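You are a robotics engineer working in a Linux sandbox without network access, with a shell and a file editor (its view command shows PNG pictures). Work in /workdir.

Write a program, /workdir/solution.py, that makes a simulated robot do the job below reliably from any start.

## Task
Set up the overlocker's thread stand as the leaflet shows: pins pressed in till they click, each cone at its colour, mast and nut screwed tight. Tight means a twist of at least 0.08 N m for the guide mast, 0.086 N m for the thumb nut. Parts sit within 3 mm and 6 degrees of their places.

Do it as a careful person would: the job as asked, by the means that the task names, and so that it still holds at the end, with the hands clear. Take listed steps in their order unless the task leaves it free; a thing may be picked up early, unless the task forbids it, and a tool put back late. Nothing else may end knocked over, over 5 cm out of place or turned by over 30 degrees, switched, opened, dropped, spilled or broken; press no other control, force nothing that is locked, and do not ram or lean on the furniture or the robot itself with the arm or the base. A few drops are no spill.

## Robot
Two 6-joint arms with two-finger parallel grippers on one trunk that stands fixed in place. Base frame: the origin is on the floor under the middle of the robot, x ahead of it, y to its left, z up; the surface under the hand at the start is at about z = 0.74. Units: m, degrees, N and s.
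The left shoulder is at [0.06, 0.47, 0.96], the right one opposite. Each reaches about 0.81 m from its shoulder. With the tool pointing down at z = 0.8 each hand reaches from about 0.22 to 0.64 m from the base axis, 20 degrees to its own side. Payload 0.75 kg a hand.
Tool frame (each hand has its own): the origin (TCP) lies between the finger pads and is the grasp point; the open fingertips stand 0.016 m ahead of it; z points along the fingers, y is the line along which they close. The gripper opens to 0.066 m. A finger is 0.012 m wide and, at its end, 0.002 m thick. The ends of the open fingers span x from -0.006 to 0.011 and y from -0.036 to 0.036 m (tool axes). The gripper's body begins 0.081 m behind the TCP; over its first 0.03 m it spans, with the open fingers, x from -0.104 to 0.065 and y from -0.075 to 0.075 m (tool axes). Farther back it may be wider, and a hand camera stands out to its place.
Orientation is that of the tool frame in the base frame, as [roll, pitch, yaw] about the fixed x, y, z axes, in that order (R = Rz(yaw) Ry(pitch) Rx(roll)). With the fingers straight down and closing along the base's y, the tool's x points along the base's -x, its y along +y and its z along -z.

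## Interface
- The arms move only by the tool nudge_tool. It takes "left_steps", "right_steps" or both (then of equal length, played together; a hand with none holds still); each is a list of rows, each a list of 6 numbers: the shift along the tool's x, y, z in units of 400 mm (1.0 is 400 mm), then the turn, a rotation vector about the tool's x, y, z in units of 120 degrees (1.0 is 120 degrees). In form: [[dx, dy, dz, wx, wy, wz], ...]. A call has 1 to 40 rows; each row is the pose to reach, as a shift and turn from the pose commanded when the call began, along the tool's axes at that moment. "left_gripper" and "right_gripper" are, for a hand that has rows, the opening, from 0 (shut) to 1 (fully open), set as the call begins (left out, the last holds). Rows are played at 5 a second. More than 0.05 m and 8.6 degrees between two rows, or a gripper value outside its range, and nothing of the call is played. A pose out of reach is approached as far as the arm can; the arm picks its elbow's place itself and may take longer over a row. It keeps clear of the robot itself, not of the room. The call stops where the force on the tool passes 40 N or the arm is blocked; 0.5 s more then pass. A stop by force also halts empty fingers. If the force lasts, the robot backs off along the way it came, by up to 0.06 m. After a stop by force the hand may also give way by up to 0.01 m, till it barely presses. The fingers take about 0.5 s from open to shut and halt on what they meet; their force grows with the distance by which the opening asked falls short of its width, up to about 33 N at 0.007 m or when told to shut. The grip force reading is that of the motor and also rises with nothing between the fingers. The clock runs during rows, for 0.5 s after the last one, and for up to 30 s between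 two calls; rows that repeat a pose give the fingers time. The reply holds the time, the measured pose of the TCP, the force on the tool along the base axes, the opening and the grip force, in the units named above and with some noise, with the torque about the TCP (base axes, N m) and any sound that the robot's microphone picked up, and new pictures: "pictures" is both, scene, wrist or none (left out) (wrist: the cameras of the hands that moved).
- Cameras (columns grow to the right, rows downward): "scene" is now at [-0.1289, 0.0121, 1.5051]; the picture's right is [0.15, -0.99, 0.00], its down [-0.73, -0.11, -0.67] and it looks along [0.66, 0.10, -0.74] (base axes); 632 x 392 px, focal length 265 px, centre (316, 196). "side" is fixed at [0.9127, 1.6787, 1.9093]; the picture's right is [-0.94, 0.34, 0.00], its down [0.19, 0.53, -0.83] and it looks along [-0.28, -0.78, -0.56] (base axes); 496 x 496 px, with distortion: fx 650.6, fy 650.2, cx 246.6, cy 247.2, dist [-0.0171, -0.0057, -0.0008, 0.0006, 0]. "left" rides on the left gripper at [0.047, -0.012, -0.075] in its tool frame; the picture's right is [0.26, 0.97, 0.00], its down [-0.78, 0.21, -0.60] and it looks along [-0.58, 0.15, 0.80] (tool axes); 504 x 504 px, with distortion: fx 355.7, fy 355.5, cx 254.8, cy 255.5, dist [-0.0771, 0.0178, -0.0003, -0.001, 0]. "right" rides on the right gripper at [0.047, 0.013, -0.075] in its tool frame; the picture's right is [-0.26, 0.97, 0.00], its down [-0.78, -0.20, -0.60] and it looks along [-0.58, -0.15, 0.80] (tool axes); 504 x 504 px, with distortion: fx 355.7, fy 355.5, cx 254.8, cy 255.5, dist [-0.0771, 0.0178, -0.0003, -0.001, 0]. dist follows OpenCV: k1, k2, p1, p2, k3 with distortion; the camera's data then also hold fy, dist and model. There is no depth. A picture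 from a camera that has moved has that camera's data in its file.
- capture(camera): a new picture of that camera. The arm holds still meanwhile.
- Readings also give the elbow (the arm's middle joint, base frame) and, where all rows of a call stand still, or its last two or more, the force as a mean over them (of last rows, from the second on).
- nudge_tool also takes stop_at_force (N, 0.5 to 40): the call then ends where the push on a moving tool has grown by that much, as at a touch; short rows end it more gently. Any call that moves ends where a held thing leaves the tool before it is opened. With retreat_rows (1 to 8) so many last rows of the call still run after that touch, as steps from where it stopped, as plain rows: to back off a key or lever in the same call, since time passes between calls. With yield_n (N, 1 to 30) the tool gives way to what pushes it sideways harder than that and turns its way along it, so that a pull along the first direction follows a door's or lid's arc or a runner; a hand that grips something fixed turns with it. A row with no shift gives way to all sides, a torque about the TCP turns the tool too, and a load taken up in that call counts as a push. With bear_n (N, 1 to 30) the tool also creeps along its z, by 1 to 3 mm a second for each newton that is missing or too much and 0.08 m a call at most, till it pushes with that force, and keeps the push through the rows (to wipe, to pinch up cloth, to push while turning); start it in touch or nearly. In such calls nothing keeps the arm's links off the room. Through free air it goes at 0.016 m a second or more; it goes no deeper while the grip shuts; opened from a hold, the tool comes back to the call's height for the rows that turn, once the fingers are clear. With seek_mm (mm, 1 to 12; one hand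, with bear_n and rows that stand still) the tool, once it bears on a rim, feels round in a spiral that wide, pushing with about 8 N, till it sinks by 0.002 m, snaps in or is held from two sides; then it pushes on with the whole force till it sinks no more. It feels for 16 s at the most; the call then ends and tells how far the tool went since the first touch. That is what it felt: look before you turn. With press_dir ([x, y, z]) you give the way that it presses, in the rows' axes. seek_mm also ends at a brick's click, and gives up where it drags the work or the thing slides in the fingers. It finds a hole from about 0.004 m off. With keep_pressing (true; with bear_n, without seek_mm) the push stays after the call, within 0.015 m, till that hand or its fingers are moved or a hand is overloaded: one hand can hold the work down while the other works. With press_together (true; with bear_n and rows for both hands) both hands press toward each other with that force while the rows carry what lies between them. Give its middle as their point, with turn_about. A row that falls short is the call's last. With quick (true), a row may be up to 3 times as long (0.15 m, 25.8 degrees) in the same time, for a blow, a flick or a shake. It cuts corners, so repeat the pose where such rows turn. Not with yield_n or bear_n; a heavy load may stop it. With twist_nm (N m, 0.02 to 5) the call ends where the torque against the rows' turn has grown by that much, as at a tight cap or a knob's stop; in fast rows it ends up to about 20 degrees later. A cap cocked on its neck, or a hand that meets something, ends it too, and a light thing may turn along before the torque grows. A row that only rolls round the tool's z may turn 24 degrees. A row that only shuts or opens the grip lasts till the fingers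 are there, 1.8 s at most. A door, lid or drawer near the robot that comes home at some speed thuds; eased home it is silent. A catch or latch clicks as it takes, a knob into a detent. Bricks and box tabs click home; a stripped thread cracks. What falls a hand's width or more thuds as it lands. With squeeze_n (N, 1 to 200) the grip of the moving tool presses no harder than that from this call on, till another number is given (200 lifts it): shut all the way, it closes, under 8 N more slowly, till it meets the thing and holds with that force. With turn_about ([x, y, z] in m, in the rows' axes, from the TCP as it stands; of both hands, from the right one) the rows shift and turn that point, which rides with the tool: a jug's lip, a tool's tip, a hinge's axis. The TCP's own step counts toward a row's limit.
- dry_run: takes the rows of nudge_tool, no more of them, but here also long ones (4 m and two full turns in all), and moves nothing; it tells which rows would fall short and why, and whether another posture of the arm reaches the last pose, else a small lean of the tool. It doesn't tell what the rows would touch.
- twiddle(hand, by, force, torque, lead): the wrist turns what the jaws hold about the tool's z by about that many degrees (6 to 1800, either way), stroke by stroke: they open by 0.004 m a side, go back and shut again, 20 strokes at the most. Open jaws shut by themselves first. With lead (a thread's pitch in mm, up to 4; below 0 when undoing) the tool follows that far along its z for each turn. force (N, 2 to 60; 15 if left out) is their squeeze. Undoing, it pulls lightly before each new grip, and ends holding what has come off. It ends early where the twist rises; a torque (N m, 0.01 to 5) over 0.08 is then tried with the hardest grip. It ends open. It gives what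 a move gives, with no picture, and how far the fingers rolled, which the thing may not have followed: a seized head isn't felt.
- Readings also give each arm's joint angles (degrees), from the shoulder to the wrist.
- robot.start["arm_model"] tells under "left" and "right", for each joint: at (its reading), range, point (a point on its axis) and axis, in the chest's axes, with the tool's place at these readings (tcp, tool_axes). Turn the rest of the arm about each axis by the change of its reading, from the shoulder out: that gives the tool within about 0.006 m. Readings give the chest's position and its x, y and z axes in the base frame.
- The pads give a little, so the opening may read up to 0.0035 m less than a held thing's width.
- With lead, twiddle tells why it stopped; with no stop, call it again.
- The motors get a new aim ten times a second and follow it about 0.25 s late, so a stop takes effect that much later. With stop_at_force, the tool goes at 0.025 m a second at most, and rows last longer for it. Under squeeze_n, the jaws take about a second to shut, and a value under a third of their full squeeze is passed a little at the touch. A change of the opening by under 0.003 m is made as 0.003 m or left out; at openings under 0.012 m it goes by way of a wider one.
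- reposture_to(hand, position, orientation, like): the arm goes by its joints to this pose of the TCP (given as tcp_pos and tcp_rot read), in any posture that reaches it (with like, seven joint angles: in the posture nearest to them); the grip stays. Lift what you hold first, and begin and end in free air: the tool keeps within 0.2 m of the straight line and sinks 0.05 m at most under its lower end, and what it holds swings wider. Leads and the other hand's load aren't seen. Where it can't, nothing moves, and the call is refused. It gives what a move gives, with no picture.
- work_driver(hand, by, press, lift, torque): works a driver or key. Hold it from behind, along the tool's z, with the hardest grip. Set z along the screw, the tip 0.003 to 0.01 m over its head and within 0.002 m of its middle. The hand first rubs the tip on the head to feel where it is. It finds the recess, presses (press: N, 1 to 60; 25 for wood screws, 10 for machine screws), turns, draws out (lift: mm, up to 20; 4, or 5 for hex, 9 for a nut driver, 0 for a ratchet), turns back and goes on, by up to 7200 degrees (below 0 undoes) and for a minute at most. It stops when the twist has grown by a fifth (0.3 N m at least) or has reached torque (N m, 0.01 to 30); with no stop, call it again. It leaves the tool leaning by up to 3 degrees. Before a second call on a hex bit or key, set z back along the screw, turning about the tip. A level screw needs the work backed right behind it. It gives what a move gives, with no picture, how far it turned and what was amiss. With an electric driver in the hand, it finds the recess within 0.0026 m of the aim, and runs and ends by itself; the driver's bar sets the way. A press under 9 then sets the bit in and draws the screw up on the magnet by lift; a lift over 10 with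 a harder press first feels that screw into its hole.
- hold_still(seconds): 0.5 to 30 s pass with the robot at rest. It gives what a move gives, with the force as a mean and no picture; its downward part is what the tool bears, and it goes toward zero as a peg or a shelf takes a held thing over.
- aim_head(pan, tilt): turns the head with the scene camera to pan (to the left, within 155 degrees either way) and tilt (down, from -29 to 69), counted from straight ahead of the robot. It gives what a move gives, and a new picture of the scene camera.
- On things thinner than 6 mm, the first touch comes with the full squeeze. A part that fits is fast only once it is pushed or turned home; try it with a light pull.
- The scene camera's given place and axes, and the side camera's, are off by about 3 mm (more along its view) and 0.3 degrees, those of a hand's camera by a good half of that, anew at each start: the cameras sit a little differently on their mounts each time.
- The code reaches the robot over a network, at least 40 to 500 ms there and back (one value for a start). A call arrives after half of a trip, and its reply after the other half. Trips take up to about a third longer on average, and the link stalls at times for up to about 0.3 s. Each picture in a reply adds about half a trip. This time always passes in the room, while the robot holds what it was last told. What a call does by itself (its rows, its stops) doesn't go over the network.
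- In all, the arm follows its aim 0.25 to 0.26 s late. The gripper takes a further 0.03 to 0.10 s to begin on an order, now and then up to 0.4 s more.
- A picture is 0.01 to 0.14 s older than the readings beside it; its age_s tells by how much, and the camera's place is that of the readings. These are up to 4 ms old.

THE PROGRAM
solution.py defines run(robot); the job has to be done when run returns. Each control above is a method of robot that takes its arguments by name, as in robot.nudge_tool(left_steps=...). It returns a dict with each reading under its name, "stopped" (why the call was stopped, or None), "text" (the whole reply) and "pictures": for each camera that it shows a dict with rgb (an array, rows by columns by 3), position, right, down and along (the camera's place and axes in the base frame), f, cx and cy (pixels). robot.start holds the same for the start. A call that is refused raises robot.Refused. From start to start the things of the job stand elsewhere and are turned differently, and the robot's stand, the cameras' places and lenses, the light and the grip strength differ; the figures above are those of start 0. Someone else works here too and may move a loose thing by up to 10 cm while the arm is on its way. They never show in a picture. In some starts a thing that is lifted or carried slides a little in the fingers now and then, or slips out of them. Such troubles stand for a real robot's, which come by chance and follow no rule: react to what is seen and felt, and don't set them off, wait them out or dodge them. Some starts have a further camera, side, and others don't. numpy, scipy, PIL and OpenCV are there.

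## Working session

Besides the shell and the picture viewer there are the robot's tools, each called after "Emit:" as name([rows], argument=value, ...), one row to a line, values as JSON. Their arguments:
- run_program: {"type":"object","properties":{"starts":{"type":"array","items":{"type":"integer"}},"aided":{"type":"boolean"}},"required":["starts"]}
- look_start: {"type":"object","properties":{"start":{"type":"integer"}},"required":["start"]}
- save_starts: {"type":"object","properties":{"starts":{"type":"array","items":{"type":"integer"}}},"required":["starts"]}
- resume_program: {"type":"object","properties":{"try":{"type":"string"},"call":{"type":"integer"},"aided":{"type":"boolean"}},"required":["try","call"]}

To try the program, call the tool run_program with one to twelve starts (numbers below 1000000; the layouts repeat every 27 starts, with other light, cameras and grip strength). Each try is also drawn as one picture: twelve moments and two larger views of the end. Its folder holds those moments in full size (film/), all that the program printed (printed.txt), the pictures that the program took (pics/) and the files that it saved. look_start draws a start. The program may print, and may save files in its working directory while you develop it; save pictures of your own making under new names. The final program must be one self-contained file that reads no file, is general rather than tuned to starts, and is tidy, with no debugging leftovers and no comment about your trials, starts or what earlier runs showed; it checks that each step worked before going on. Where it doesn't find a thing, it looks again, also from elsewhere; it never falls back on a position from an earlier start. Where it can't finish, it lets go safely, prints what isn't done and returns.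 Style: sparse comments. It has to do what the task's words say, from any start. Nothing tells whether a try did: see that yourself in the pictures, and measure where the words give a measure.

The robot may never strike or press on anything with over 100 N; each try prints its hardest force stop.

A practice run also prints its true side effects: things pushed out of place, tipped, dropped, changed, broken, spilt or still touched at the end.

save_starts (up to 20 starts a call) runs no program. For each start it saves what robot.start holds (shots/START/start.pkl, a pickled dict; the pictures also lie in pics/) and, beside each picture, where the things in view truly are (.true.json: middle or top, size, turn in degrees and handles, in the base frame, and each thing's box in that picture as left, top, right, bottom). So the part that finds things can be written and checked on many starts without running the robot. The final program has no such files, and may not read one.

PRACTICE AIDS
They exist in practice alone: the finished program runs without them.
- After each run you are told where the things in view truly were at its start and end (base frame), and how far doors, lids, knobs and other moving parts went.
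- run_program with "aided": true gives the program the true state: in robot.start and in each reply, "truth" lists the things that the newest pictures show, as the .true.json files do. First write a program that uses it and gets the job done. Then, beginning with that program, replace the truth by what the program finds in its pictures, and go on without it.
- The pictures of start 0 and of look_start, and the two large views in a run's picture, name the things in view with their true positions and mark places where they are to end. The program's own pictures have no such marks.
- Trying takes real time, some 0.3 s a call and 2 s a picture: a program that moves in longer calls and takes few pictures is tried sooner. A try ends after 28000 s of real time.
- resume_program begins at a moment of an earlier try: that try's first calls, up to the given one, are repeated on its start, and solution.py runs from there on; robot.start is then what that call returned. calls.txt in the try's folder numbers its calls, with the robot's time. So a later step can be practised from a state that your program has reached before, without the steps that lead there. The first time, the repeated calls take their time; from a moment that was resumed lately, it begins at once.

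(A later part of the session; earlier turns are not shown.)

```bash
cd /workdir && cat src/j_job.py src/dev.py tools/j1.py tools/e50.py build.sh
```

```text
# ---------------------------------------------------------------- the job

# Height of the grip, width there, opening, squeeze and twist for screwing. The mast must be the tighter one.
SCREWS = {"mast": (0.1975, 0.021, 0.036, 60, 0.15), "nut": (0.015, 0.03, 0.046, 13, 0.12)}
# How much the guide's droop lessens while the nut comes down on it by one turn.
DROOP_PER_TURN = 2.6 * RAD
# The guide's turn against the base: what is set before the nut takes it along, and what may be left.
LEAD, ASKEW = 1.2 * RAD, 4.2 * RAD


class Job(Handler):
    checked = False

    def shift_base(self):
        """Clears the way and pulls the base to where the arms can work on it from above."""
        for _ in range(6):
            poses, in_way = self.plan_shift()
            note("shift", round(remoteness(self.base.pose, self.arms), 1), poses and round(remoteness(poses[-1], self.arms), 1), [str(p) for p in in_way], self.reply["clock"])  #D
            if not poses or remoteness(self.base.pose, self.arms) < remoteness(poses[-1], self.arms) + 1.5:
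                break
            lane = np.min([off_base(pose, GRID) for pose in poses], 0) < 0.012
            for part in in_way:
                seat = SEATS[part.kind][COLOURS.index(part.colour) if part.colour else 0]
                self.set_aside(part, *self.plan_aside(part, poses[-1] @ seat, lane))
            self.drag(poses[-1](STUD))
            self.find_base()
        self.base.fast = True

    def fetch(self, kind):
        """Picks up a part for the open seat that is hardest to serve. Returns the arm that holds it."""
        options = []
        for slot, seat in enumerate(SEATS[kind]):
            if slot not in self.seated(kind):
                parts = self.loose(kind, COLOURS[slot] if kind == "cone" else None)
                if not parts:
                    raise Trouble(f"a {kind} is not to be seen")
                options.append(min([(*self.choose(part, self.base.pose @ seat), part, slot, parts) for part in parts], key=first))
        cost, arm, grip, part, slot, parts = max(options, key=first)
        note("fetch", kind, slot, [round(float(cost), 1)], self.reply["clock"])  #D
        if cost > 5 and kind not in ("mast", "pin"):
            target = self.base.pose @ SEATS[kind][slot]
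            handy = min(parts, key=lambda p: self.choose(p, None)[0] + 10 * norm(p.pose.p - target.p))
            plan = self.plan_aside(handy, target)
            if plan[0] + 3 < cost:
                self.set_aside(part := handy, *plan)
                cost, arm, grip = self.choose(part, target)
                note("fetch", kind, slot, [round(float(cost), 1)], self.reply["clock"])  #D
        if cost == np.inf:
            raise Trouble(f"no {kind} can be taken to its place")
        self.pick(arm, part, grip)
        part.slot = slot
        return arm

    def mount(self, kind):
        arm = next((arm for arm in self.arms if arm.held), None) or self.fetch(kind)
        part, slot = arm.held, arm.held.slot
        seat = SEATS[kind][slot]
        target, watcher = self.thread(arm, seat, self.seated("pin")[slot] if kind == "holder" else None)
        if kind == "pin":
            part.fast = self.press(arm, arm.hold(UP * HANDLING[kind].height), target.p, 21)
        elif kind not in SCREWS:
            self.lower(arm, target)
        self.release(arm, HANDLING[kind].opening)
        part.seat = seat @ DROOP if kind == "guide" else seat
        part.pose = self.base.pose @ part.seat
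        if not self.sitting(part, self.look_both(arm, watcher, kind)):
            self.parts.remove(part)
            raise Trouble(f"the {part} has not stayed in its place")
        note("  left", part, against(self, part, part.pose))  #D

    def press(self, arm, point, hole, limit):
        """Bears down harder and harder, with a point of the tool steered over the hole. Returns whether something clicked."""
        tool, snaps, lead = arm.pose(), self.snaps, np.zeros(3)
        for force in np.arange(3, 42, 2.5):
            lead[:2] = np.clip(lead[:2] + 0.7 * (hole - arm.pose()(point))[:2], -0.012, 0.012)
            q = arm.solve(tool.moved(lead), arm.q)
            if q is None or self.play({arm: [q - arm.lag(q, arm.way) + arm.give(q, -UP * force)] * 3}):
                break
            note("  press", force, (arm.pose()(point) - np.r_[hole[:2], tool(point)[2]]) * 1e3, lead[:2] * 1e3, arm.force)  #D
            if self.snaps > snaps or tool.p[2] - arm.pose().p[2] > 0.013 or arm.force[2] > limit:
                break
        self.relax(arm)
        return self.snaps > snaps

    def tamp(self, pin):
        """Presses a pin home from above with the fingertips, when it is too tight for the pads' friction."""
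        top, options = pin.pose(UP * 0.09), []
        for arm in self.arms:
            space = self.space(arm, touch=[pin], alone=True)
            for skew, tilt in product(range(-90, 91, 15), range(0, 51, 5)):
                tip = np.array([0.004 + min(tilt, 10) * 0.0003, 0, 0.0158])
                tool = Pose(top, tool_axes(arm.heading(top) + skew * RAD, tilt * RAD)) @ Pose(-tip)
                options.append((space.cost([tool, tool.moved(UP * 0.025)], 0.004) + (tilt / 15) ** 2, arm, tool, tip))
        cost, arm, tool, tip = min(options, key=first)
        note("tamp", round(cost, 1), arm.name, round(np.arccos(-tool.axis[2] * 0.9999) / RAD))  #D
        if cost == np.inf:
            raise Trouble("the pin is out of reach")
        self.go_home(self.other(arm))
        self.move(arm, tool.moved(UP * 0.025), 0.002)
        fit = self.sitting(pin, self.look_both(arm, self.post_watcher(arm, top - UP * 0.02, arm.camera().p)))
        if not fit:
            self.parts.remove(pin)
            raise Trouble("the pin is not in its hole")
        seen = fit.pose(UP * 0.09)
        seen[:2] += 0.3 * (top - seen)[:2]
        self.line(arm, tool.moved(seen - top + UP * 0.012), 0.008)
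        self.creep(arm, tip, seen + UP * 0.001, -UP)
        pin.fast = self.press(arm, tip, top, 31) or abs(arm.pose()(tip)[2] - top[2]) < 0.0012
        note("  tamped", (arm.pose()(tip) - top) * 1e3, pin.fast)  #D
        self.line(arm, arm.pose().moved(UP * 0.03))
        if not pin.fast:
            raise Trouble("the pin has not clicked")

    def screw(self, part, angle):
        """Turns a part in strokes of the upright hand. It is fast once the twist has stopped two strokes running."""
        height, width, opening, squeeze, twist = SCREWS[part.kind]
        point = part.pose.p + UP * height
        arm = min(self.arms, key=lambda a: norm((point - a.shoulder)[:2]))
        tilt = np.clip((norm((point - arm.shoulder)[:2]) - 0.495) / WRIST, 0, 8 * RAD)
        tool = Pose(point, tool_axes(arm.heading(point), tilt)) @ Pose(-PAD * [0, 1, 1])
        pivot, stops, there = PAD * [0, 1, 1], 0, True
        self.go_home(self.other(arm))
        self.move(arm, tool.moved(UP * 0.022), OPEN, [part])
        while there and stops < 2 and (abs(angle) > RAD or stops):
            swing = 24 * RAD if stops else np.clip(angle / 2, -150 * RAD, 150 * RAD)
            self.roll(arm, -swing, 24 * RAD, **{arm.name + "_gripper": opening / OPEN})
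            miss = arm.pose()(pivot) - point
            if norm(miss[:2]) > 0.002 or not -0.006 < miss[2] < 0.002:
                self.close_in(arm, tool @ Pose(R=rz(-swing)), pivot)
            self.grip(arm, 0, 7, squeeze_n=squeeze if swing > 0 else 200)
            there = abs(arm.opening + 0.001 - width) < 0.004
            if there:
                stopped = self.roll(arm, swing, (4 if stops else 10) * RAD, **({"twist_nm": twist} if swing > 0 else {}))
                stops = stops + 1 if "torque grew" in self.reply["text"] else 0
                squeeze += 5 * (stopped and not stops)
                angle = max(angle - 2 * swing, 0)
            note("  stroke", round(swing / RAD), miss * 1e3, arm.opening, self.reply[arm.name + "_moment"][2], round(-arm.side * arm.q[5] / RAD), (arm.pose()(pivot) - point) * 1e3, stops)  #D
            self.grip(arm, opening, 2)
            stops and self.look(arm) and note("    ", against(self, part, part.pose), [(t["name"][-4:], t["yaw"], t["tilt"]) for t in self.robot.truth if t["name"] in ("guide mast", "thumb nut", "thread guide")])  #D
        part.fast = stops == 2
        self.line(arm, arm.pose().moved(UP * 0.02))
        self.grip(arm, OPEN, 1)
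        if not there:
            self.parts.remove(part)
            raise Trouble(f"the {part} is not on its thread")

    def tighten(self, part):
        self.screw(part, 16 * np.pi)
        if not part.fast:
            raise Trouble(f"the {part} does not get tight")

    def sight_guide(self, guide):
        """Looks how far the guide is turned against the base, and how far it droops."""
        points, seat = guide.pose([[x, BAR, GUIDE_TOP] for x in (-0.03, 0, 0.03)]), SEATS["guide"][0]
        others = [p for p in self.parts if p.kind in ("guide", "nut", "mast")]
        for arm in sorted(self.arms, key=lambda arm: norm(arm.shoulder - guide.pose.p)):
            self.go_home(self.other(arm))
            if self.post(arm, points, None, OPEN, others, 55 * RAD, 0.24):
                views, model = [self.look(arm)], self.unhidden(guide)
                starts = [self.base.pose @ seat @ Pose(R=rz(yaw * RAD)) @ Pose().toward(DROOP, share)
                          for yaw in range(0, 360, 10) for share in (0, 0.33, 0.67, 1)]
                guess = max((search(model, views, pose, lattice((YAW, 0.09, 0.011))) for pose in starts), key=lambda found: found[1])[0]
                fit = Fit(model, views, guess, np.array([0.0005, 0.0005, 0.0005, 0.03, 0.03, 0.05]), (6, 4, 2.5))
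                angle = wrap(fit.pose.yaw - self.base.pose.yaw)
                note("  askew", fit.count, round(fit.share, 2), round(angle / RAD, 1), fit.doubt[3:] / RAD, against(self, guide, fit.pose))  #D
                keep(self, "askew", guide, views, fit)  #D
                if fit.share > 0.5:
                    guide.seat = Pose(seat.p, self.base.pose.R.T @ fit.pose.R)
                    self.set_base(self.base.pose)
                    return angle, fit.pose.lean
        raise Trouble("the guide is not to be seen")

    def square(self, guide, nut):
        """The nut takes the guide along as it comes down on it, so the guide is set straight just before it is clamped."""
        for _ in range(12):
            askew, droop = self.sight_guide(guide)
            if droop > 2.2 * RAD:
                self.screw(nut, 2 * np.pi * (min(droop, DROOP.lean) / DROOP_PER_TURN - 0.5))
            elif abs(askew) < ASKEW if nut.fast else abs(askew - LEAD) < 1.5 * RAD:
                guide.fast = True
                return
            elif nut.fast:
                self.screw(nut, -150 * RAD)
            else:
                self.swing_guide(guide)
        raise Trouble("the guide stays askew")

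    def swing_guide(self, guide):
        """The fingers go astride the guide's bar and lead it over the cones."""
        target, options = self.base.pose @ SEATS["guide"][0] @ Pose(R=rz(LEAD)), []
        angle = wrap(target.yaw - guide.pose.yaw)
        poses = [guide.pose.moved(0, UP * a) for a in np.linspace(0, np.clip(angle, -0.8, 0.8), 4)]
        for arm in self.arms:
            space = self.space(arm, touch=[guide], alone=True)
            for x, heading, tilt in product((-0.09, -0.06, -0.03, 0.03, 0.06, 0.09), (0, np.pi), range(-30, 56, 10)):
                grip = Pose((x, BAR, 0.004), tool_axes(heading, tilt * RAD)) @ Pose(-PAD)
                tools = [pose @ grip @ Pose(-UP * back) for pose in poses[::3] for back in (APPROACH, 0)]
                options.append((space.cost(tools, 0.036) + (tilt / 40) ** 2 + 0.06 / abs(x), arm, grip))
        cost, arm, grip = min(options, key=first)
        note("swing", round(cost, 1), arm.name, grip(PAD), round(np.arccos(-grip.axis[2] * 0.9999) / RAD))  #D
        if cost == np.inf:
            raise Trouble("the guide is out of reach")
        self.go_home(self.other(arm))
        self.move(arm, guide.pose @ grip @ Pose(-UP * APPROACH), 0.036)
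        self.close_in(arm, guide.pose @ grip)
        self.grip(arm, 0.017, 3, squeeze_n=5)
        for pose in poses[1:]:
            self.line(arm, pose @ grip, 0.004, learn=False)
        for _ in range(6):
            miss = (pose @ grip)(PAD) - arm.pose()(PAD)
            note("    lead", miss * 1e3, round(miss @ pose.R[:, 1] * 1e3, 1), arm.force, arm.opening)  #D
            if abs(miss @ pose.R[:, 1]) < 0.0007:
                break
            self.shift(arm, 0.8 * miss)
        guide.seat, guide.pose = self.base.pose.inv() @ pose, pose
        self.relax(arm)
        self.release(arm, 0.036)

    def inspect(self):
        """A last look at the whole stand. What is amiss becomes an open step again."""
        guide = self.seated("guide")[0]
        guide.fast = self.checked = abs(self.sight_guide(guide)[0]) < ASKEW
        if not guide.fast:
            raise Trouble("the guide is askew")

    def roll(self, arm, angle, step, **options):
        """Rolls the hand about its own axis to an angle of the last joint."""
        by = angle + arm.side * arm.q[5]
        n = int(abs(by) / step) + 1
        return self.send({arm: [arm.aim @ Pose(R=rz(by * min(k / n, 1))) for k in range(1, n + 2)]}, **options)

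    def next_step(self):
        """What is to be done next, as words and as a call; None when all is done."""
        if self.clear is None:
            return "find the parts", self.first_look
        if not self.base.fast:
            return "bring the base into reach", self.shift_base
        for kind, seats in SEATS.items():
            seated = self.seated(kind)
            for part in seated.values():
                if kind == "pin" and not part.fast:
                    return f"press pin {len(seated)} home", partial(self.tamp, part)
            if len(seated) < len(seats):
                return f"put {kind} {len(seated) + 1} of {len(seats)} in its place", partial(self.mount, kind)
            if kind == "nut" and not self.seated("guide")[0].fast:
                return "set the guide straight", partial(self.square, self.seated("guide")[0], seated[0])
            if kind in SCREWS and not seated[0].fast:
                return f"screw the {kind} tight", partial(self.tighten, seated[0])
        return None if self.checked else ("check the stand", self.inspect)

    def recover(self):
        """Gets the hands free and finds everything anew."""
        for arm in self.arms:
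            if arm.held and arm.held.kind not in ("mast", "pin"):
                self.put_away(arm)
        self.look_round()

    def put_away(self, arm):
        part = arm.held
        points, room = self.spots(part, part.pose.yaw)
        for k in np.argsort(norm(points - part.pose.p) - 3 * np.minimum(room, 0.04))[:200:5]:
            spot = Pose(points[k], rz(part.pose.yaw))
            if best_turn(self.space(arm, alone=True), part.kind, arm.hold.inv(), spot, 0.025)[0] < 6:
                self.go_home(self.other(arm))
                return self.put_down(arm, spot)
        raise Trouble(f"there is no free spot for the {part}")


def run(robot):
    job, failures, upset = Job(robot), Counter(), False
    while step := job.next_step():
        try:
            if upset:
                job.recover()
            upset = False
            step[1]()
        except Trouble as trouble:
            print(f"Trying to {step[0]}: {trouble}.")
            upset = True
            failures[step[0]] += 1
            if failures[step[0]] > 4:
                print(f"Not done: {step[0]}, and all that follows.")
                break
    job.rise()
import pickle, os, time, traceback
np.set_printoptions(suppress=True, linewidth=200, precision=2)
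class Rec:
    def __init__(s, robot):
        s._r = robot; s.start = robot.start; s.Refused = robot.Refused; s.n = 0; s.truth = []; s.tbase = None
    def __getattr__(s, name):
        f = getattr(s._r, name)
        def g(**kw):
            r = f(**kw); s.n += 1
            if r.get('truth') and r.get('pictures'):
                s.truth = r['truth']
                for t in r['truth']:
                    if t['name'] == 'stand base': s.tbase = t
            if heard(r): say('    HEARD', s.n, heard(r))
            return r
        return g
_out = open('out.txt', 'w')
def say(*a): print(*a, file=_out, flush=True)
note = say
def truth_of(reply, name): return [t for t in reply['truth'] if t['name'] == name]
import sys, types
def _register():
    m = sys.modules.get('sol') or types.ModuleType('sol'); sys.modules['sol'] = m
    for k, v in list(globals().items()):
        if isinstance(v, (type, types.FunctionType)) and v.__module__ in (__name__, 'sol'):
            v.__module__ = 'sol'; setattr(m, k, v)
def dump(obj, name):
    _register(); pickle.dump(obj, open(name, 'wb'))
def load(name):
    _register(); return pickle.load(open(name, 'rb'))
View.__getstate__ = lambda s: dict(s.__dict__, maps={})
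Hands.__getstate__ = lambda s: dict(s.__dict__, robot=None)
def tr(robot, *names):
    out = {}
    for cam in ('scene', 'side'):
        try: r = robot.capture(camera=cam)
        except Exception: continue
        for t in r['truth']:
            if not names or t['name'] in names: out[(t['name'], tuple(t['centre']))] = (t['name'], t['centre'], t['yaw'], t['tilt'])
        if len(names) == 1 and out: break
    return list(out.values())
def brief(r, n):
    return f"t={r['clock']} F={r[n+'_contact_force']} M={r[n+'_moment']} op={r[n+'_opening']} gf={r[n+'_grasp_force']} stop={r['stopped']} " + ' | '.join(l for l in r['text'].split('\n') if not l.startswith(('left_', 'right_', 'clock', 'chest', 'head')))
def run(robot):
    robot = Rec(robot)
    try: main(robot)
    except Exception: say(traceback.format_exc()); print('EXC')
NAME = {'pin': 'spool pin', 'mast': 'guide mast', 'holder': 'cone holder', 'cone': 'overlock cone', 'nut': 'thumb nut', 'guide': 'thread guide', 'base': 'stand base'}
def heard(r):
    return ' | '.join(l for l in r['text'].split('\n') if l and 'joints allow' not in l and 'stops so far' not in l and not l.startswith(('left_', 'right_', 'left : [', 'right : [', 'clock', 'chest', 'head', 'taken', 'pictures')))
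def against(job, part, pose):
    """truth minus mine: centre xy, foot z, true tilt"""
    rb = job.robot
    if not rb.tbase: return ''
    G = job.base.pose @ flat(*rb.tbase['centre'][:2], rb.tbase['yaw'] * RAD).inv()
    c = pose([0, -0.027, 0.006]) if part.kind == 'guide' else pose(UP * PROFILES[part.kind][-1][0] / 2)
    T = [t for t in rb.truth if t['name'] == NAME[part.kind]]
    if not T: return 'T:none'
    t = min(T, key=lambda t: norm(G(t['centre']) - c))
    d = (G(t['centre']) - c) * 1e3
    return 'T:%.1f,%.1f,z%.1f,tilt%s/%.1f' % (d[0], d[1], d[2], t['tilt'], pose.lean / RAD) + (' yaw%.0f' % (wrap((t['yaw'] - rb.tbase['yaw']) * RAD) / RAD) if part.kind == 'guide' else '')
_kept = [0]
def keep(job, tag, part, views, fit):
    _kept[0] += 1
    dump((tag, copy(part), views, fit), 'k%03d.pkl' % _kept[0]); say('    kept', _kept[0])
def checkpoint(job, name):
    job.calls = job.robot.n
    open('ck_%s.txt' % name, 'w').write(str(job.reply['clock'])); dump(job, 'ck_%s.pkl' % name); say('CHECKPOINT', name, job.robot.n, job.reply['clock'])
def restore(robot, path):
    job = load('/workdir/runs/' + path); job.robot = robot; robot.n = job.calls
    return job
Hands.__getstate__ = lambda s: dict(s.__dict__, robot=None, reply={k: v for k, v in s.reply.items() if k != 'pictures'})
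Arm.drift = None
Part.fast = Part.snug = False
Hands.snaps = 0
def resume(robot):
    import glob
    for f in sorted(glob.glob('/workdir/runs/*/ck_*.pkl'), reverse=True):
        t = f[:-4] + '.txt'
        if os.path.exists(t) and not -0.2 < robot.start['clock'] - float(open(t).read()) < 1.6: continue
        J = load(f)
        if -0.2 < robot.start['clock'] - J.reply['clock'] < 1.6 and norm(np.array(J.reply['left_tcp_pos']) - robot.start.get('left_tcp_pos', J.reply['left_tcp_pos'])) < 0.002:
            for p in J.seated('guide').values():
                if not J.seated('nut'): p.seat = SEATS['guide'][0] @ DROOP
            J.set_base(J.base.pose); say('RESUMED', f); J.robot = robot; robot.n = J.calls
            return J
    raise RuntimeError('no checkpoint at %s' % robot.start['clock'])
def judge(J):
    rb = J.robot; T = {}
    for cam in ('left', 'right', 'scene', 'side'):
        try: r = rb.capture(camera=cam)
        except Exception: continue
        for t in r.get('truth', []): T[(t['name'], tuple(t['centre']))] = t
    b = rb.tbase
    if not b: return
    B = flat(*b['centre'][:2], b['yaw'] * RAD).inv(); out = []
    for t in sorted(T.values(), key=lambda t: t['name']):
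        if t['name'] == 'stand base': continue
        kind = [k for k, v in NAME.items() if v == t['name']]
        if not kind: continue
        kind = kind[0]; c = B(t['centre']); mid = [0, -0.027, 0.006] if kind == 'guide' else UP * PROFILES[kind][-1][0] / 2
        d = min((c - s(mid) for s in SEATS[kind]), key=norm) * 1e3
        out.append('%s%.0f,%.0f,%.0f/%d' % (kind[0], *d, t['tilt']) + ('y%.0f' % (wrap((t['yaw'] - b['yaw']) * RAD) / RAD) if kind == 'guide' else ''))
    say('JUDGE', ' '.join(out))
def main(robot):
    J = Job(robot) if not robot.start['clock'] > 1 else resume(robot)
    failures, upset, n = Counter(), False, 0
    while step := J.next_step():
        try:
            if upset: J.recover()
            upset = False
            say('STEP', step[0]); step[1](); w = step[0].split()
            checkpoint(J, 'look' if w[0] == 'find' else 'shift' if w[0] == 'bring' else w[2] + 'T' if w[0] == 'screw' else 'tamp' + w[2] if w[0] == 'press' else w[0] if w[0] in ('set', 'check') else w[1] + w[2])
        except Trouble as t:
            say('TROUBLE', step[0], ':', t, '@', '/'.join(f.name for f in traceback.extract_tb(t.__traceback__)[1:]), J.robot.n); upset = True; failures[step[0]] += 1
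            if failures[step[0]] > 2: say('GIVEUP'); break
    else: say('DONE', J.reply['clock'])
    judge(J); J.rise()
def drop(J, part, k):
    seat = SEATS[part.kind][COLOURS.index(part.colour) if part.colour else k % len(SEATS[part.kind])]
    target = J.base.pose @ seat
    cost, arm, grip = J.choose(part, target)
    if cost > 12: return say('skip', part)
    J.pick(arm, part, grip)
    tool = best_turn(J.space(arm, alone=True), part.kind, arm.hold.inv(), target, HANDLING[part.kind].drop + 0.022)[1]
    path = J.space(arm).route(tool.moved(UP * (HANDLING[part.kind].drop + 0.022)), arm.opening, part.balls(arm.hold))
    n = min(int(J.rng.integers(3, 10)), len(path) - 3)
    J.follow({arm: path[:n]}, rest=0)
    say('DROP', part, n, len(path), part.pose.p, arm.pose().p)
    arm.held = None; J.parts.remove(part)
    J.follow({arm: path[n:n + 3]}, **{arm.name + '_gripper': min(1, (arm.opening + 0.015) / OPEN)})
    J.line(arm, arm.pose().moved(UP * 0.03))
def main(robot):
    J = Job(robot); J.rng = np.random.default_rng(int(robot.start['left_tcp_pos'][0] * 1e4))
    J.first_look(); checkpoint(J, 'look')
    for _ in range(3):
        try: J.shift_base(); break
        except Trouble as t: say('TROUBLE', t); J.recover()
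    checkpoint(J, 'shift')
    for kind, n in (('mast', 1), ('pin', 2), ('holder', 2), ('cone', 2), ('nut', 1), ('guide', 1)):
        for k in range(n):
            try:
                parts = J.loose(kind); drop(J, parts[int(J.rng.integers(len(parts)))], k)
            except Trouble as t:
                say('TROUBLE', kind, t)
                for a in J.arms:
                    if a.held: J.parts.remove(a.held); a.held = None; J.grip(a, OPEN)
    J.rise(); T = {}
    look = J.look
    def lk(arm):
        v = look(arm)
        for t in robot.truth: T[(t['name'], tuple(np.round(t['centre'], 2)))] = t
        return v
    J.look = lk
    views = J.find_base(J.look_from({arm: SURVEY for arm in J.arms})); del J.look
    dump((views, list(T.values())), 'views.pkl'); checkpoint(J, 'drop')
    say('LIE', [(t['name'][-5:], t['tilt'], round(t['centre'][2] - TABLE, 3)) for t in T.values() if t['tilt'] > 10])
#!/bin/bash
# no args: final (lines ending in #D stripped); args: dev build with experiment files
cd /workdir
if [ -z "$1" ]; then cat src/[a-z]_*.py | grep -v '#D$' > solution.py; else cat src/[a-z]_*.py src/dev.py "$@" > solution.py; fi
python3 -m py_compile solution.py && rm -rf __pycache__
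```

Emit:
run_program(starts=[2,3,8,9,11,13,15,17,21], aided=true)

```text
start 2: the program ran to its end; ended at 386 s after 217 calls; force stops 0; side effects: none; picture: runs/043_start2/film.png
truly, at the start (base frame, m): stand base middle [0.546, 0.117, 0.756], turned 1.0 degrees; cone holder middle [0.309, 0.183, 0.757], turned -66.0 degrees; overlock cone middle [0.557, -0.254, 0.792], turned -2.0 degrees; cone holder middle [0.302, 0.294, 0.757], turned -120.0 degrees; overlock cone middle [0.452, -0.088, 0.792], turned -154.0 degrees; cone holder middle [0.317, 0.048, 0.757], turned -85.0 degrees; overlock cone middle [0.404, -0.199, 0.792], turned -122.0 degrees; cone holder middle [0.359, -0.068, 0.757], turned -152.0 degrees; overlock cone middle [0.574, -0.112, 0.792], turned 113.0 degrees; thread guide middle [0.43, 0.435, 0.758], turned -79.0 degrees; spool pin middle [0.629, 0.417, 0.791], turned -81.0 degrees; spool pin middle [0.635, 0.378, 0.791], turned -81.0 degrees; spool pin middle [0.642, 0.339, 0.791], turned -81.0 degrees; spool pin middle [0.648, 0.299, 0.791], turned -81.0 degrees; guide mast middle [0.656, 0.252, 0.858], turned -81.0 degrees; thumb nut middle [0.31, -0.205, 0.75], turned 143.0 degrees
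truly, at the end (base frame, m): stand base middle [0.443, 0.103, 0.756], turned 17.0 degrees; cone holder middle [0.367, 0.119, 0.775], turned -70.0 degrees; overlock cone middle [0.557, -0.254, 0.792], turned -2.0 degrees; cone holder middle [0.345, 0.28, 0.757], turned -105.0 degrees; overlock cone middle [0.452, -0.088, 0.792], turned -154.0 degrees; cone holder middle [0.553, 0.498, 0.757], turned -25.0 degrees; overlock cone middle [0.404, -0.199, 0.792], turned -122.0 degrees; cone holder middle [0.357, -0.079, 0.757], turned -155.0 degrees; overlock cone middle [0.574, -0.112, 0.792], turned 113.0 degrees; thread guide middle [0.433, 0.365, 0.759], turned -60.0 degrees; spool pin middle [0.629, 0.417, 0.791], turned -81.0 degrees; spool pin middle [0.635, 0.377, 0.791], turned -74.0 degrees; spool pin middle [0.538, 0.432, 0.744], turned -32.0 degrees; spool pin middle [0.648, 0.299, 0.791], turned -81.0 degrees; guide mast middle [0.441, 0.226, 0.751], turned 89.0 degrees; thumb nut middle [0.373, 0.002, 0.75], turned -164.0 degrees

start 3: the program ran to its end; ended at 742 s after 356 calls; force stops 0; side effects: none; picture: runs/043_start3/film.png
truly, at the start (base frame, m): stand base middle [0.539, -0.063, 0.756], turned 9.0 degrees; cone holder middle [0.326, 0.114, 0.757], turned -89.0 degrees; overlock cone middle [0.59, -0.354, 0.792], turned 111.0 degrees; cone holder middle [0.324, -0.019, 0.757], turned -161.0 degrees; overlock cone middle [0.448, -0.266, 0.792], turned 163.0 degrees; cone holder middle [0.329, -0.158, 0.757], turned 95.0 degrees; overlock cone middle [0.441, -0.416, 0.792], turned -177.0 degrees; cone holder middle [0.325, -0.258, 0.757], turned -11.0 degrees; overlock cone middle [0.59, -0.253, 0.792],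 turned -53.0 degrees; thread guide middle [0.463, 0.215, 0.76], turned -68.0 degrees; spool pin middle [0.61, 0.282, 0.791], turned -85.0 degrees; spool pin middle [0.613, 0.242, 0.791], turned -85.0 degrees; spool pin middle [0.617, 0.203, 0.791], turned -85.0 degrees; spool pin middle [0.62, 0.163, 0.791], turned -85.0 degrees; guide mast middle [0.625, 0.115, 0.858], turned -85.0 degrees; thumb nut middle [0.349, -0.462, 0.75], turned -126.0 degrees
truly, at the end (base frame, m): stand base middle [0.414, -0.066, 0.756], turned 40.0 degrees; cone holder middle [0.355, 0.027, 0.757], turned -83.0 degrees; overlock cone middle [0.59, -0.354, 0.792], turned 111.0 degrees; cone holder middle [0.31, -0.054, 0.769], turned -142.0 degrees; overlock cone middle [0.448, -0.266, 0.792], turned 163.0 degrees; cone holder middle [0.554, -0.571, 0.757], turned 34.0 degrees; overlock cone middle [0.557, -0.314, 0.764], turned -44.0 degrees; cone holder middle [0.325, -0.258, 0.757], turned -11.0 degrees; overlock cone middle [0.577, -0.214, 0.792], turned -41.0 degrees; thread guide middle [0.472, 0.182, 0.759], turned -38.0 degrees; spool pin middle [0.514, 0.215, 0.785], turned -91.0 degrees; spool pin middle [0.613, 0.242, 0.791], turned -85.0 degrees; spool pin middle [0.617, 0.203, 0.791], turned -85.0 degrees; spool pin middle [0.548, 0.186, 0.785], turned -86.0 degrees; guide mast middle [0.616, 0.002, 0.751], turned -151.0 degrees; thumb nut middle [0.368, -0.266, 0.75], turned -162.0 degrees

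start 8: the program ran to its end; ended at 782 s after 372 calls; force stops 0; side effects: none; picture: runs/043_start8/film.png
truly, at the start (base frame, m): stand base middle [0.466, -0.127, 0.756], turned -91.0 degrees; cone holder middle [0.32, -0.276, 0.757], turned -33.0 degrees; overlock cone middle [0.664, -0.454, 0.792], turned -147.0 degrees; cone holder middle [0.336, -0.108, 0.757], turned -7.0 degrees; overlock cone middle [0.414, -0.373, 0.792], turned -174.0 degrees; cone holder middle [0.624, -0.09, 0.757], turned 25.0 degrees; overlock cone middle [0.457, -0.528, 0.792], turned 124.0 degrees; cone holder middle [0.621, -0.26, 0.757], turned 147.0 degrees; overlock cone middle [0.546, -0.405, 0.792], turned -118.0 degrees; thread guide middle [0.452, 0.268, 0.752], turned -76.0 degrees; spool pin middle [0.623, 0.291, 0.791], turned -90.0 degrees; spool pin middle [0.623, 0.251, 0.791], turned -90.0 degrees; spool pin middle [0.623, 0.211, 0.791], turned -90.0 degrees; spool pin middle [0.624, 0.171, 0.791], turned -90.0 degrees; guide mast middle [0.624, 0.123, 0.858], turned -90.0 degrees; thumb nut middle [0.339, -0.404, 0.75], turned -140.0 degrees
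truly, at the end (base frame, m): stand base middle [0.405, 0.079, 0.756], turned -45.0 degrees; cone holder middle [0.546, 0.488, 0.757], turned 176.0 degrees; overlock cone middle [0.664, -0.454, 0.792], turned -147.0 degrees; cone holder middle [0.562, 0.382, 0.757], turned 89.0 degrees; overlock cone middle [0.414, -0.373, 0.792], turned -174.0 degrees; cone holder middle [0.575, -0.045, 0.757], turned 28.0 degrees; overlock cone middle [0.303, -0.502, 0.765], turned 97.0 degrees; cone holder middle [0.621, -0.26, 0.757], turned 147.0 degrees; overlock cone middle [0.529, -0.31, 0.792], turned -113.0 degrees; thread guide middle [0.433, 0.241, 0.753], turned -64.0 degrees; spool pin middle [0.623, 0.291, 0.791], turned -90.0 degrees; spool pin middle [0.544, 0.241, 0.785], turned -90.0 degrees; spool pin middle [0.623, 0.211, 0.791], turned -90.0 degrees; spool pin middle [0.527, 0.134, 0.785], turned -84.0 degrees; guide mast middle [0.557, 0.097, 0.852], turned -90.0 degrees; thumb nut middle [0.339, -0.404, 0.75], turned -140.0 degrees

start 9: the program ran to its end; ended at 652 s after 332 calls; force stops 0; side effects: none; picture: runs/043_start9/film.png
truly, at the start (base frame, m): stand base middle [0.542, 0.031, 0.756], turned -83.0 degrees; cone holder middle [0.347, 0.198, 0.757], turned -145.0 degrees; overlock cone middle [0.697, -0.258, 0.792], turned 100.0 degrees; cone holder middle [0.344, 0.0, 0.757], turned -110.0 degrees; overlock cone middle [0.47, -0.213, 0.792], turned -68.0 degrees; cone holder middle [0.386, -0.101, 0.757], turned 59.0 degrees; overlock cone middle [0.399, -0.37, 0.792], turned -133.0 degrees; cone holder middle [0.363, -0.232, 0.757], turned 156.0 degrees; overlock cone middle [0.588, -0.269, 0.792],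 turned -177.0 degrees; thread guide middle [0.323, 0.386, 0.746], turned 98.0 degrees; spool pin middle [0.654, 0.437, 0.791], turned -102.0 degrees; spool pin middle [0.646, 0.398, 0.791], turned -102.0 degrees; spool pin middle [0.637, 0.358, 0.791], turned -102.0 degrees; spool pin middle [0.629, 0.319, 0.791], turned -102.0 degrees; guide mast middle [0.619, 0.272, 0.858], turned -102.0 degrees; thumb nut middle [0.306, -0.111, 0.75], turned -54.0 degrees
truly, at the end (base frame, m): stand base middle [0.381, 0.074, 0.756], turned -54.0 degrees; cone holder middle [0.561, 0.566, 0.757], turned -110.0 degrees; overlock cone middle [0.631, -0.201, 0.792], turned 106.0 degrees; cone holder middle [0.483, 0.394, 0.764], turned -52.0 degrees; overlock cone middle [0.47, -0.213, 0.792], turned -68.0 degrees; cone holder middle [0.295, -0.057, 0.757], turned 71.0 degrees; overlock cone middle [0.399, -0.37, 0.792], turned -133.0 degrees; cone holder middle [0.365, -0.151, 0.757], turned -169.0 degrees; overlock cone middle [0.561, -0.217, 0.765], turned -13.0 degrees; thread guide middle [0.327, 0.334, 0.755], turned 69.0 degrees; spool pin middle [0.563, 0.426, 0.785], turned -103.0 degrees; spool pin middle [0.557, 0.379, 0.785], turned -103.0 degrees; spool pin middle [0.637, 0.358, 0.791], turned -102.0 degrees; spool pin middle [0.629, 0.319, 0.791], turned -102.0 degrees; guide mast middle [0.492, 0.13, 0.761], turned 131.0 degrees; thumb nut middle [0.343, -0.114, 0.75], turned -57.0 degrees

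start 11: the program ran to its end; ended at 610 s after 282 calls; force stops 0; side effects: none; picture: runs/043_start11/film.png
truly, at the start (base frame, m): stand base middle [0.487, -0.054, 0.756], turned -59.0 degrees; cone holder middle [0.282, 0.112, 0.757], turned 36.0 degrees; overlock cone middle [0.487, -0.335, 0.792], turned 128.0 degrees; cone holder middle [0.27, -0.013, 0.757], turned 134.0 degrees; overlock cone middle [0.4, -0.3, 0.792], turned -90.0 degrees; cone holder middle [0.305, -0.124, 0.757], turned -30.0 degrees; overlock cone middle [0.386, -0.476, 0.792], turned -63.0 degrees; cone holder middle [0.288, -0.228, 0.757], turned -60.0 degrees; overlock cone middle [0.616, -0.339, 0.792], turned -73.0 degrees; thread guide middle [0.275, 0.305, 0.746], turned -92.0 degrees; spool pin middle [0.576, 0.347, 0.791], turned -113.0 degrees; spool pin middle [0.561, 0.31, 0.791], turned -113.0 degrees; spool pin middle [0.545, 0.273, 0.791], turned -113.0 degrees; spool pin middle [0.529, 0.236, 0.791], turned -113.0 degrees; guide mast middle [0.51, 0.192, 0.858], turned -113.0 degrees; thumb nut middle [0.39, -0.382, 0.75], turned 155.0 degrees
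truly, at the end (base frame, m): stand base middle [0.363, 0.06, 0.756], turned -33.0 degrees; cone holder middle [0.581, 0.458, 0.757], turned 96.0 degrees; overlock cone middle [0.545, -0.417, 0.764], turned 126.0 degrees; cone holder middle [0.259, 0.035, 0.768], turned 149.0 degrees; overlock cone middle [0.4, -0.3, 0.792], turned -90.0 degrees; cone holder middle [0.305, -0.124, 0.757], turned -30.0 degrees; overlock cone middle [0.386, -0.476, 0.792], turned -63.0 degrees; cone holder middle [0.297, -0.274, 0.757], turned -70.0 degrees; overlock cone middle [0.527, -0.16, 0.792], turned -54.0 degrees; thread guide middle [0.349, 0.135, 0.764], turned -48.0 degrees; spool pin middle [0.576, 0.357, 0.813], turned -117.0 degrees; spool pin middle [0.602, 0.287, 0.785], turned -113.0 degrees; spool pin middle [0.545, 0.273, 0.791], turned -113.0 degrees; spool pin middle [0.529, 0.236, 0.791], turned -113.0 degrees; guide mast middle [0.412, 0.171, 0.852], turned -108.0 degrees; thumb nut middle [0.379, -0.359, 0.75], turned 158.0 degrees

start 13: the program ran to its end; ended at 577 s after 276 calls; force stops 0; side effects: none; picture: runs/043_start13/film.png
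truly, at the start (base frame, m): stand base middle [0.524, -0.017, 0.756], turned -158.0 degrees; cone holder middle [0.331, 0.265, 0.757], turned -47.0 degrees; overlock cone middle [0.729, -0.409, 0.792], turned 77.0 degrees; cone holder middle [0.304, 0.168, 0.757], turned 82.0 degrees; overlock cone middle [0.431, -0.199, 0.792], turned -82.0 degrees; cone holder middle [0.288, -0.022, 0.757], turned 10.0 degrees; overlock cone middle [0.532, -0.451, 0.792], turned 95.0 degrees; cone holder middle [0.394, -0.333, 0.757], turned -152.0 degrees; overlock cone middle [0.595, -0.248, 0.792], turned 12.0 degrees; thread guide middle [0.446, 0.252, 0.758], turned -96.0 degrees; spool pin middle [0.556, 0.323, 0.791], turned -90.0 degrees; spool pin middle [0.555, 0.283, 0.791], turned -90.0 degrees; spool pin middle [0.555, 0.243, 0.791], turned -90.0 degrees; spool pin middle [0.555, 0.203, 0.791], turned -90.0 degrees; guide mast middle [0.554, 0.155, 0.858], turned -90.0 degrees; thumb nut middle [0.316, -0.28, 0.75], turned 122.0 degrees
truly, at the end (base frame, m):

start 15: the program ran to its end; ended at 579 s after 288 calls; force stops 0; side effects: none; picture: runs/043_start15/film.png
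truly, at the start (base frame, m): stand base middle [0.444, -0.056, 0.756], turned -2.0 degrees; cone holder middle [0.48, 0.072, 0.757], turned -180.0 degrees; overlock cone middle [0.435, -0.489, 0.792], turned -122.0 degrees; cone holder middle [0.549, -0.177, 0.757], turned -172.0 degrees; overlock cone middle [0.224, -0.149, 0.792], turned 150.0 degrees; cone holder middle [0.27, 0.093, 0.757], turned -87.0 degrees; overlock cone middle [0.321, -0.306, 0.792], turned 101.0 degrees; cone holder middle [0.213, 0.003, 0.757], turned -156.0 degrees; overlock cone middle [0.367, -0.201, 0.792], turned 18.0 degrees; thread guide middle [0.228, 0.274, 0.75], turned 111.0 degrees; spool pin middle [0.454, 0.318, 0.791], turned -86.0 degrees; spool pin middle [0.457, 0.278, 0.791], turned -86.0 degrees; spool pin middle [0.459, 0.238, 0.791], turned -86.0 degrees; spool pin middle [0.462, 0.198, 0.791], turned -86.0 degrees; guide mast middle [0.465, 0.15, 0.858], turned -86.0 degrees; thumb nut middle [0.229, -0.31, 0.75], turned -97.0 degrees
truly, at the end (base frame, m): stand base middle [0.374, 0.02, 0.756], turned 18.0 degrees; cone holder middle [0.606, 0.4, 0.757], turned -180.0 degrees; overlock cone middle [0.4, -0.399, 0.792], turned -112.0 degrees; cone holder middle [0.462, -0.104, 0.757], turned -158.0 degrees; overlock cone middle [0.201, -0.146, 0.792], turned 159.0 degrees; cone holder middle [0.595, 0.514, 0.757], turned -22.0 degrees; overlock cone middle [0.321, -0.306, 0.792], turned 101.0 degrees; cone holder middle [0.579, 0.293, 0.757], turned 11.0 degrees; overlock cone middle [0.297, -0.21, 0.765], turned -99.0 degrees; thread guide middle [0.238, 0.218, 0.754], turned 91.0 degrees; spool pin middle [0.448, 0.308, 0.813], turned -87.0 degrees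; spool pin middle [0.457, 0.278, 0.791], turned -86.0 degrees; spool pin middle [0.459, 0.238, 0.791], turned -86.0 degrees; spool pin middle [0.475, 0.19, 0.813], turned -89.0 degrees; guide mast middle [0.308, 0.102, 0.76], turned 81.0 degrees; thumb nut middle [0.229, -0.31, 0.75], turned -97.0 degrees

start 17: the program ran to its end; ended at 460 s after 243 calls; force stops 0; side effects: none; picture: runs/043_start17/film.png
truly, at the start (base frame, m): stand base middle [0.433, 0.009, 0.756], turned 92.0 degrees; cone holder middle [0.298, 0.023, 0.757], turned 159.0 degrees; overlock cone middle [0.5, -0.334, 0.792], turned -64.0 degrees; cone holder middle [0.284, 0.267, 0.757], turned -166.0 degrees; overlock cone middle [0.405, -0.239, 0.792], turned 121.0 degrees; cone holder middle [0.583, -0.029, 0.757], turned -165.0 degrees; overlock cone middle [0.308, -0.371, 0.792], turned -37.0 degrees; cone holder middle [0.61, -0.146, 0.757], turned -26.0 degrees; overlock cone middle [0.507, -0.236, 0.792], turned 14.0 degrees; thread guide middle [0.413, 0.355, 0.758], turned -91.0 degrees; spool pin middle [0.617, 0.322, 0.791], turned -97.0 degrees; spool pin middle [0.612, 0.282, 0.791], turned -97.0 degrees; spool pin middle [0.607, 0.242, 0.791], turned -97.0 degrees; spool pin middle [0.601, 0.203, 0.791], turned -97.0 degrees; guide mast middle [0.595, 0.155, 0.858], turned -97.0 degrees; thumb nut middle [0.266, -0.215, 0.75], turned -51.0 degrees
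truly, at the end (base frame, m): stand base middle [0.364, 0.046, 0.756], turned 80.0 degrees; cone holder middle [0.244, 0.063, 0.757], turned -141.0 degrees; overlock cone middle [0.487, -0.314, 0.792], turned -55.0 degrees; cone holder middle [0.289, 0.264, 0.757], turned -136.0 degrees; overlock cone middle [0.395, -0.169, 0.792], turned 121.0 degrees; cone holder middle [0.53, -0.024, 0.757], turned -134.0 degrees; overlock cone middle [0.308, -0.371, 0.792], turned -37.0 degrees; cone holder middle [0.61, -0.146, 0.757], turned -26.0 degrees; overlock cone middle [0.479, -0.161, 0.792], turned 41.0 degrees; thread guide middle [0.354, 0.384, 0.758], turned -109.0 degrees; spool pin middle [0.492, 0.274, 0.785], turned -103.0 degrees; spool pin middle [0.612, 0.282, 0.791], turned -98.0 degrees; spool pin middle [0.607, 0.242, 0.791], turned -98.0 degrees; spool pin middle [0.494, 0.175, 0.785], turned -100.0 degrees; guide mast middle [0.512, 0.151, 0.852], turned -98.0 degrees; thumb nut middle [0.26, -0.178, 0.75], turned -27.0 degrees

start 21: the program ran to its end; ended at 482 s after 259 calls; force stops 0; side effects: none; picture: runs/043_start21/film.png
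truly, at the start (base frame, m): stand base middle [0.428, -0.06, 0.756], turned -90.0 degrees; cone holder middle [0.293, -0.035, 0.757], turned 84.0 degrees; overlock cone middle [0.499, -0.456, 0.792], turned -91.0 degrees; cone holder middle [0.548, 0.053, 0.757], turned 38.0 degrees; overlock cone middle [0.351, -0.266, 0.792], turned 150.0 degrees; cone holder middle [0.55, -0.073, 0.757], turned -105.0 degrees; overlock cone middle [0.478, -0.353, 0.792], turned 136.0 degrees; cone holder middle [0.595, -0.185, 0.757], turned -161.0 degrees; overlock cone middle [0.634, -0.363, 0.792], turned 103.0 degrees; thread guide middle [0.329, 0.298, 0.756], turned -51.0 degrees; spool pin middle [0.504, 0.329, 0.791], turned -66.0 degrees; spool pin middle [0.52, 0.292, 0.791], turned -66.0 degrees; spool pin middle [0.536, 0.255, 0.791], turned -66.0 degrees; spool pin middle [0.553, 0.219, 0.791], turned -66.0 degrees; guide mast middle [0.572, 0.175, 0.858], turned -66.0 degrees; thumb nut middle [0.242, -0.261, 0.75], turned 12.0 degrees
truly, at the end (base frame, m): stand base middle [0.287, -0.052, 0.756], turned -89.0 degrees; cone holder middle [0.271, 0.163, 0.757], turned 94.0 degrees; overlock cone middle [0.499, -0.456, 0.792], turned -91.0 degrees; cone holder middle [0.377, -0.004, 0.757], turned 7.0 degrees; overlock cone middle [0.351, -0.266, 0.792], turned 150.0 degrees; cone holder middle [0.55, -0.073, 0.757], turned -105.0 degrees; overlock cone middle [0.486, -0.178, 0.765], turned 84.0 degrees; cone holder middle [0.595, -0.185, 0.757], turned -161.0 degrees; overlock cone middle [0.416, -0.404, 0.765], turned 122.0 degrees; thread guide middle [0.325, 0.236, 0.749], turned -57.0 degrees; spool pin middle [0.434, 0.234, 0.744], turned -40.0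 degrees; spool pin middle [0.441, 0.229, 0.785], turned -90.0 degrees; spool pin middle [0.536, 0.255, 0.791], turned -66.0 degrees; spool pin middle [0.552, 0.219, 0.791], turned -66.0 degrees; guide mast middle [0.651, 0.181, 0.751], turned 159.0 degrees; thumb nut middle [0.273, -0.187, 0.768], turned -33.0 degrees
```

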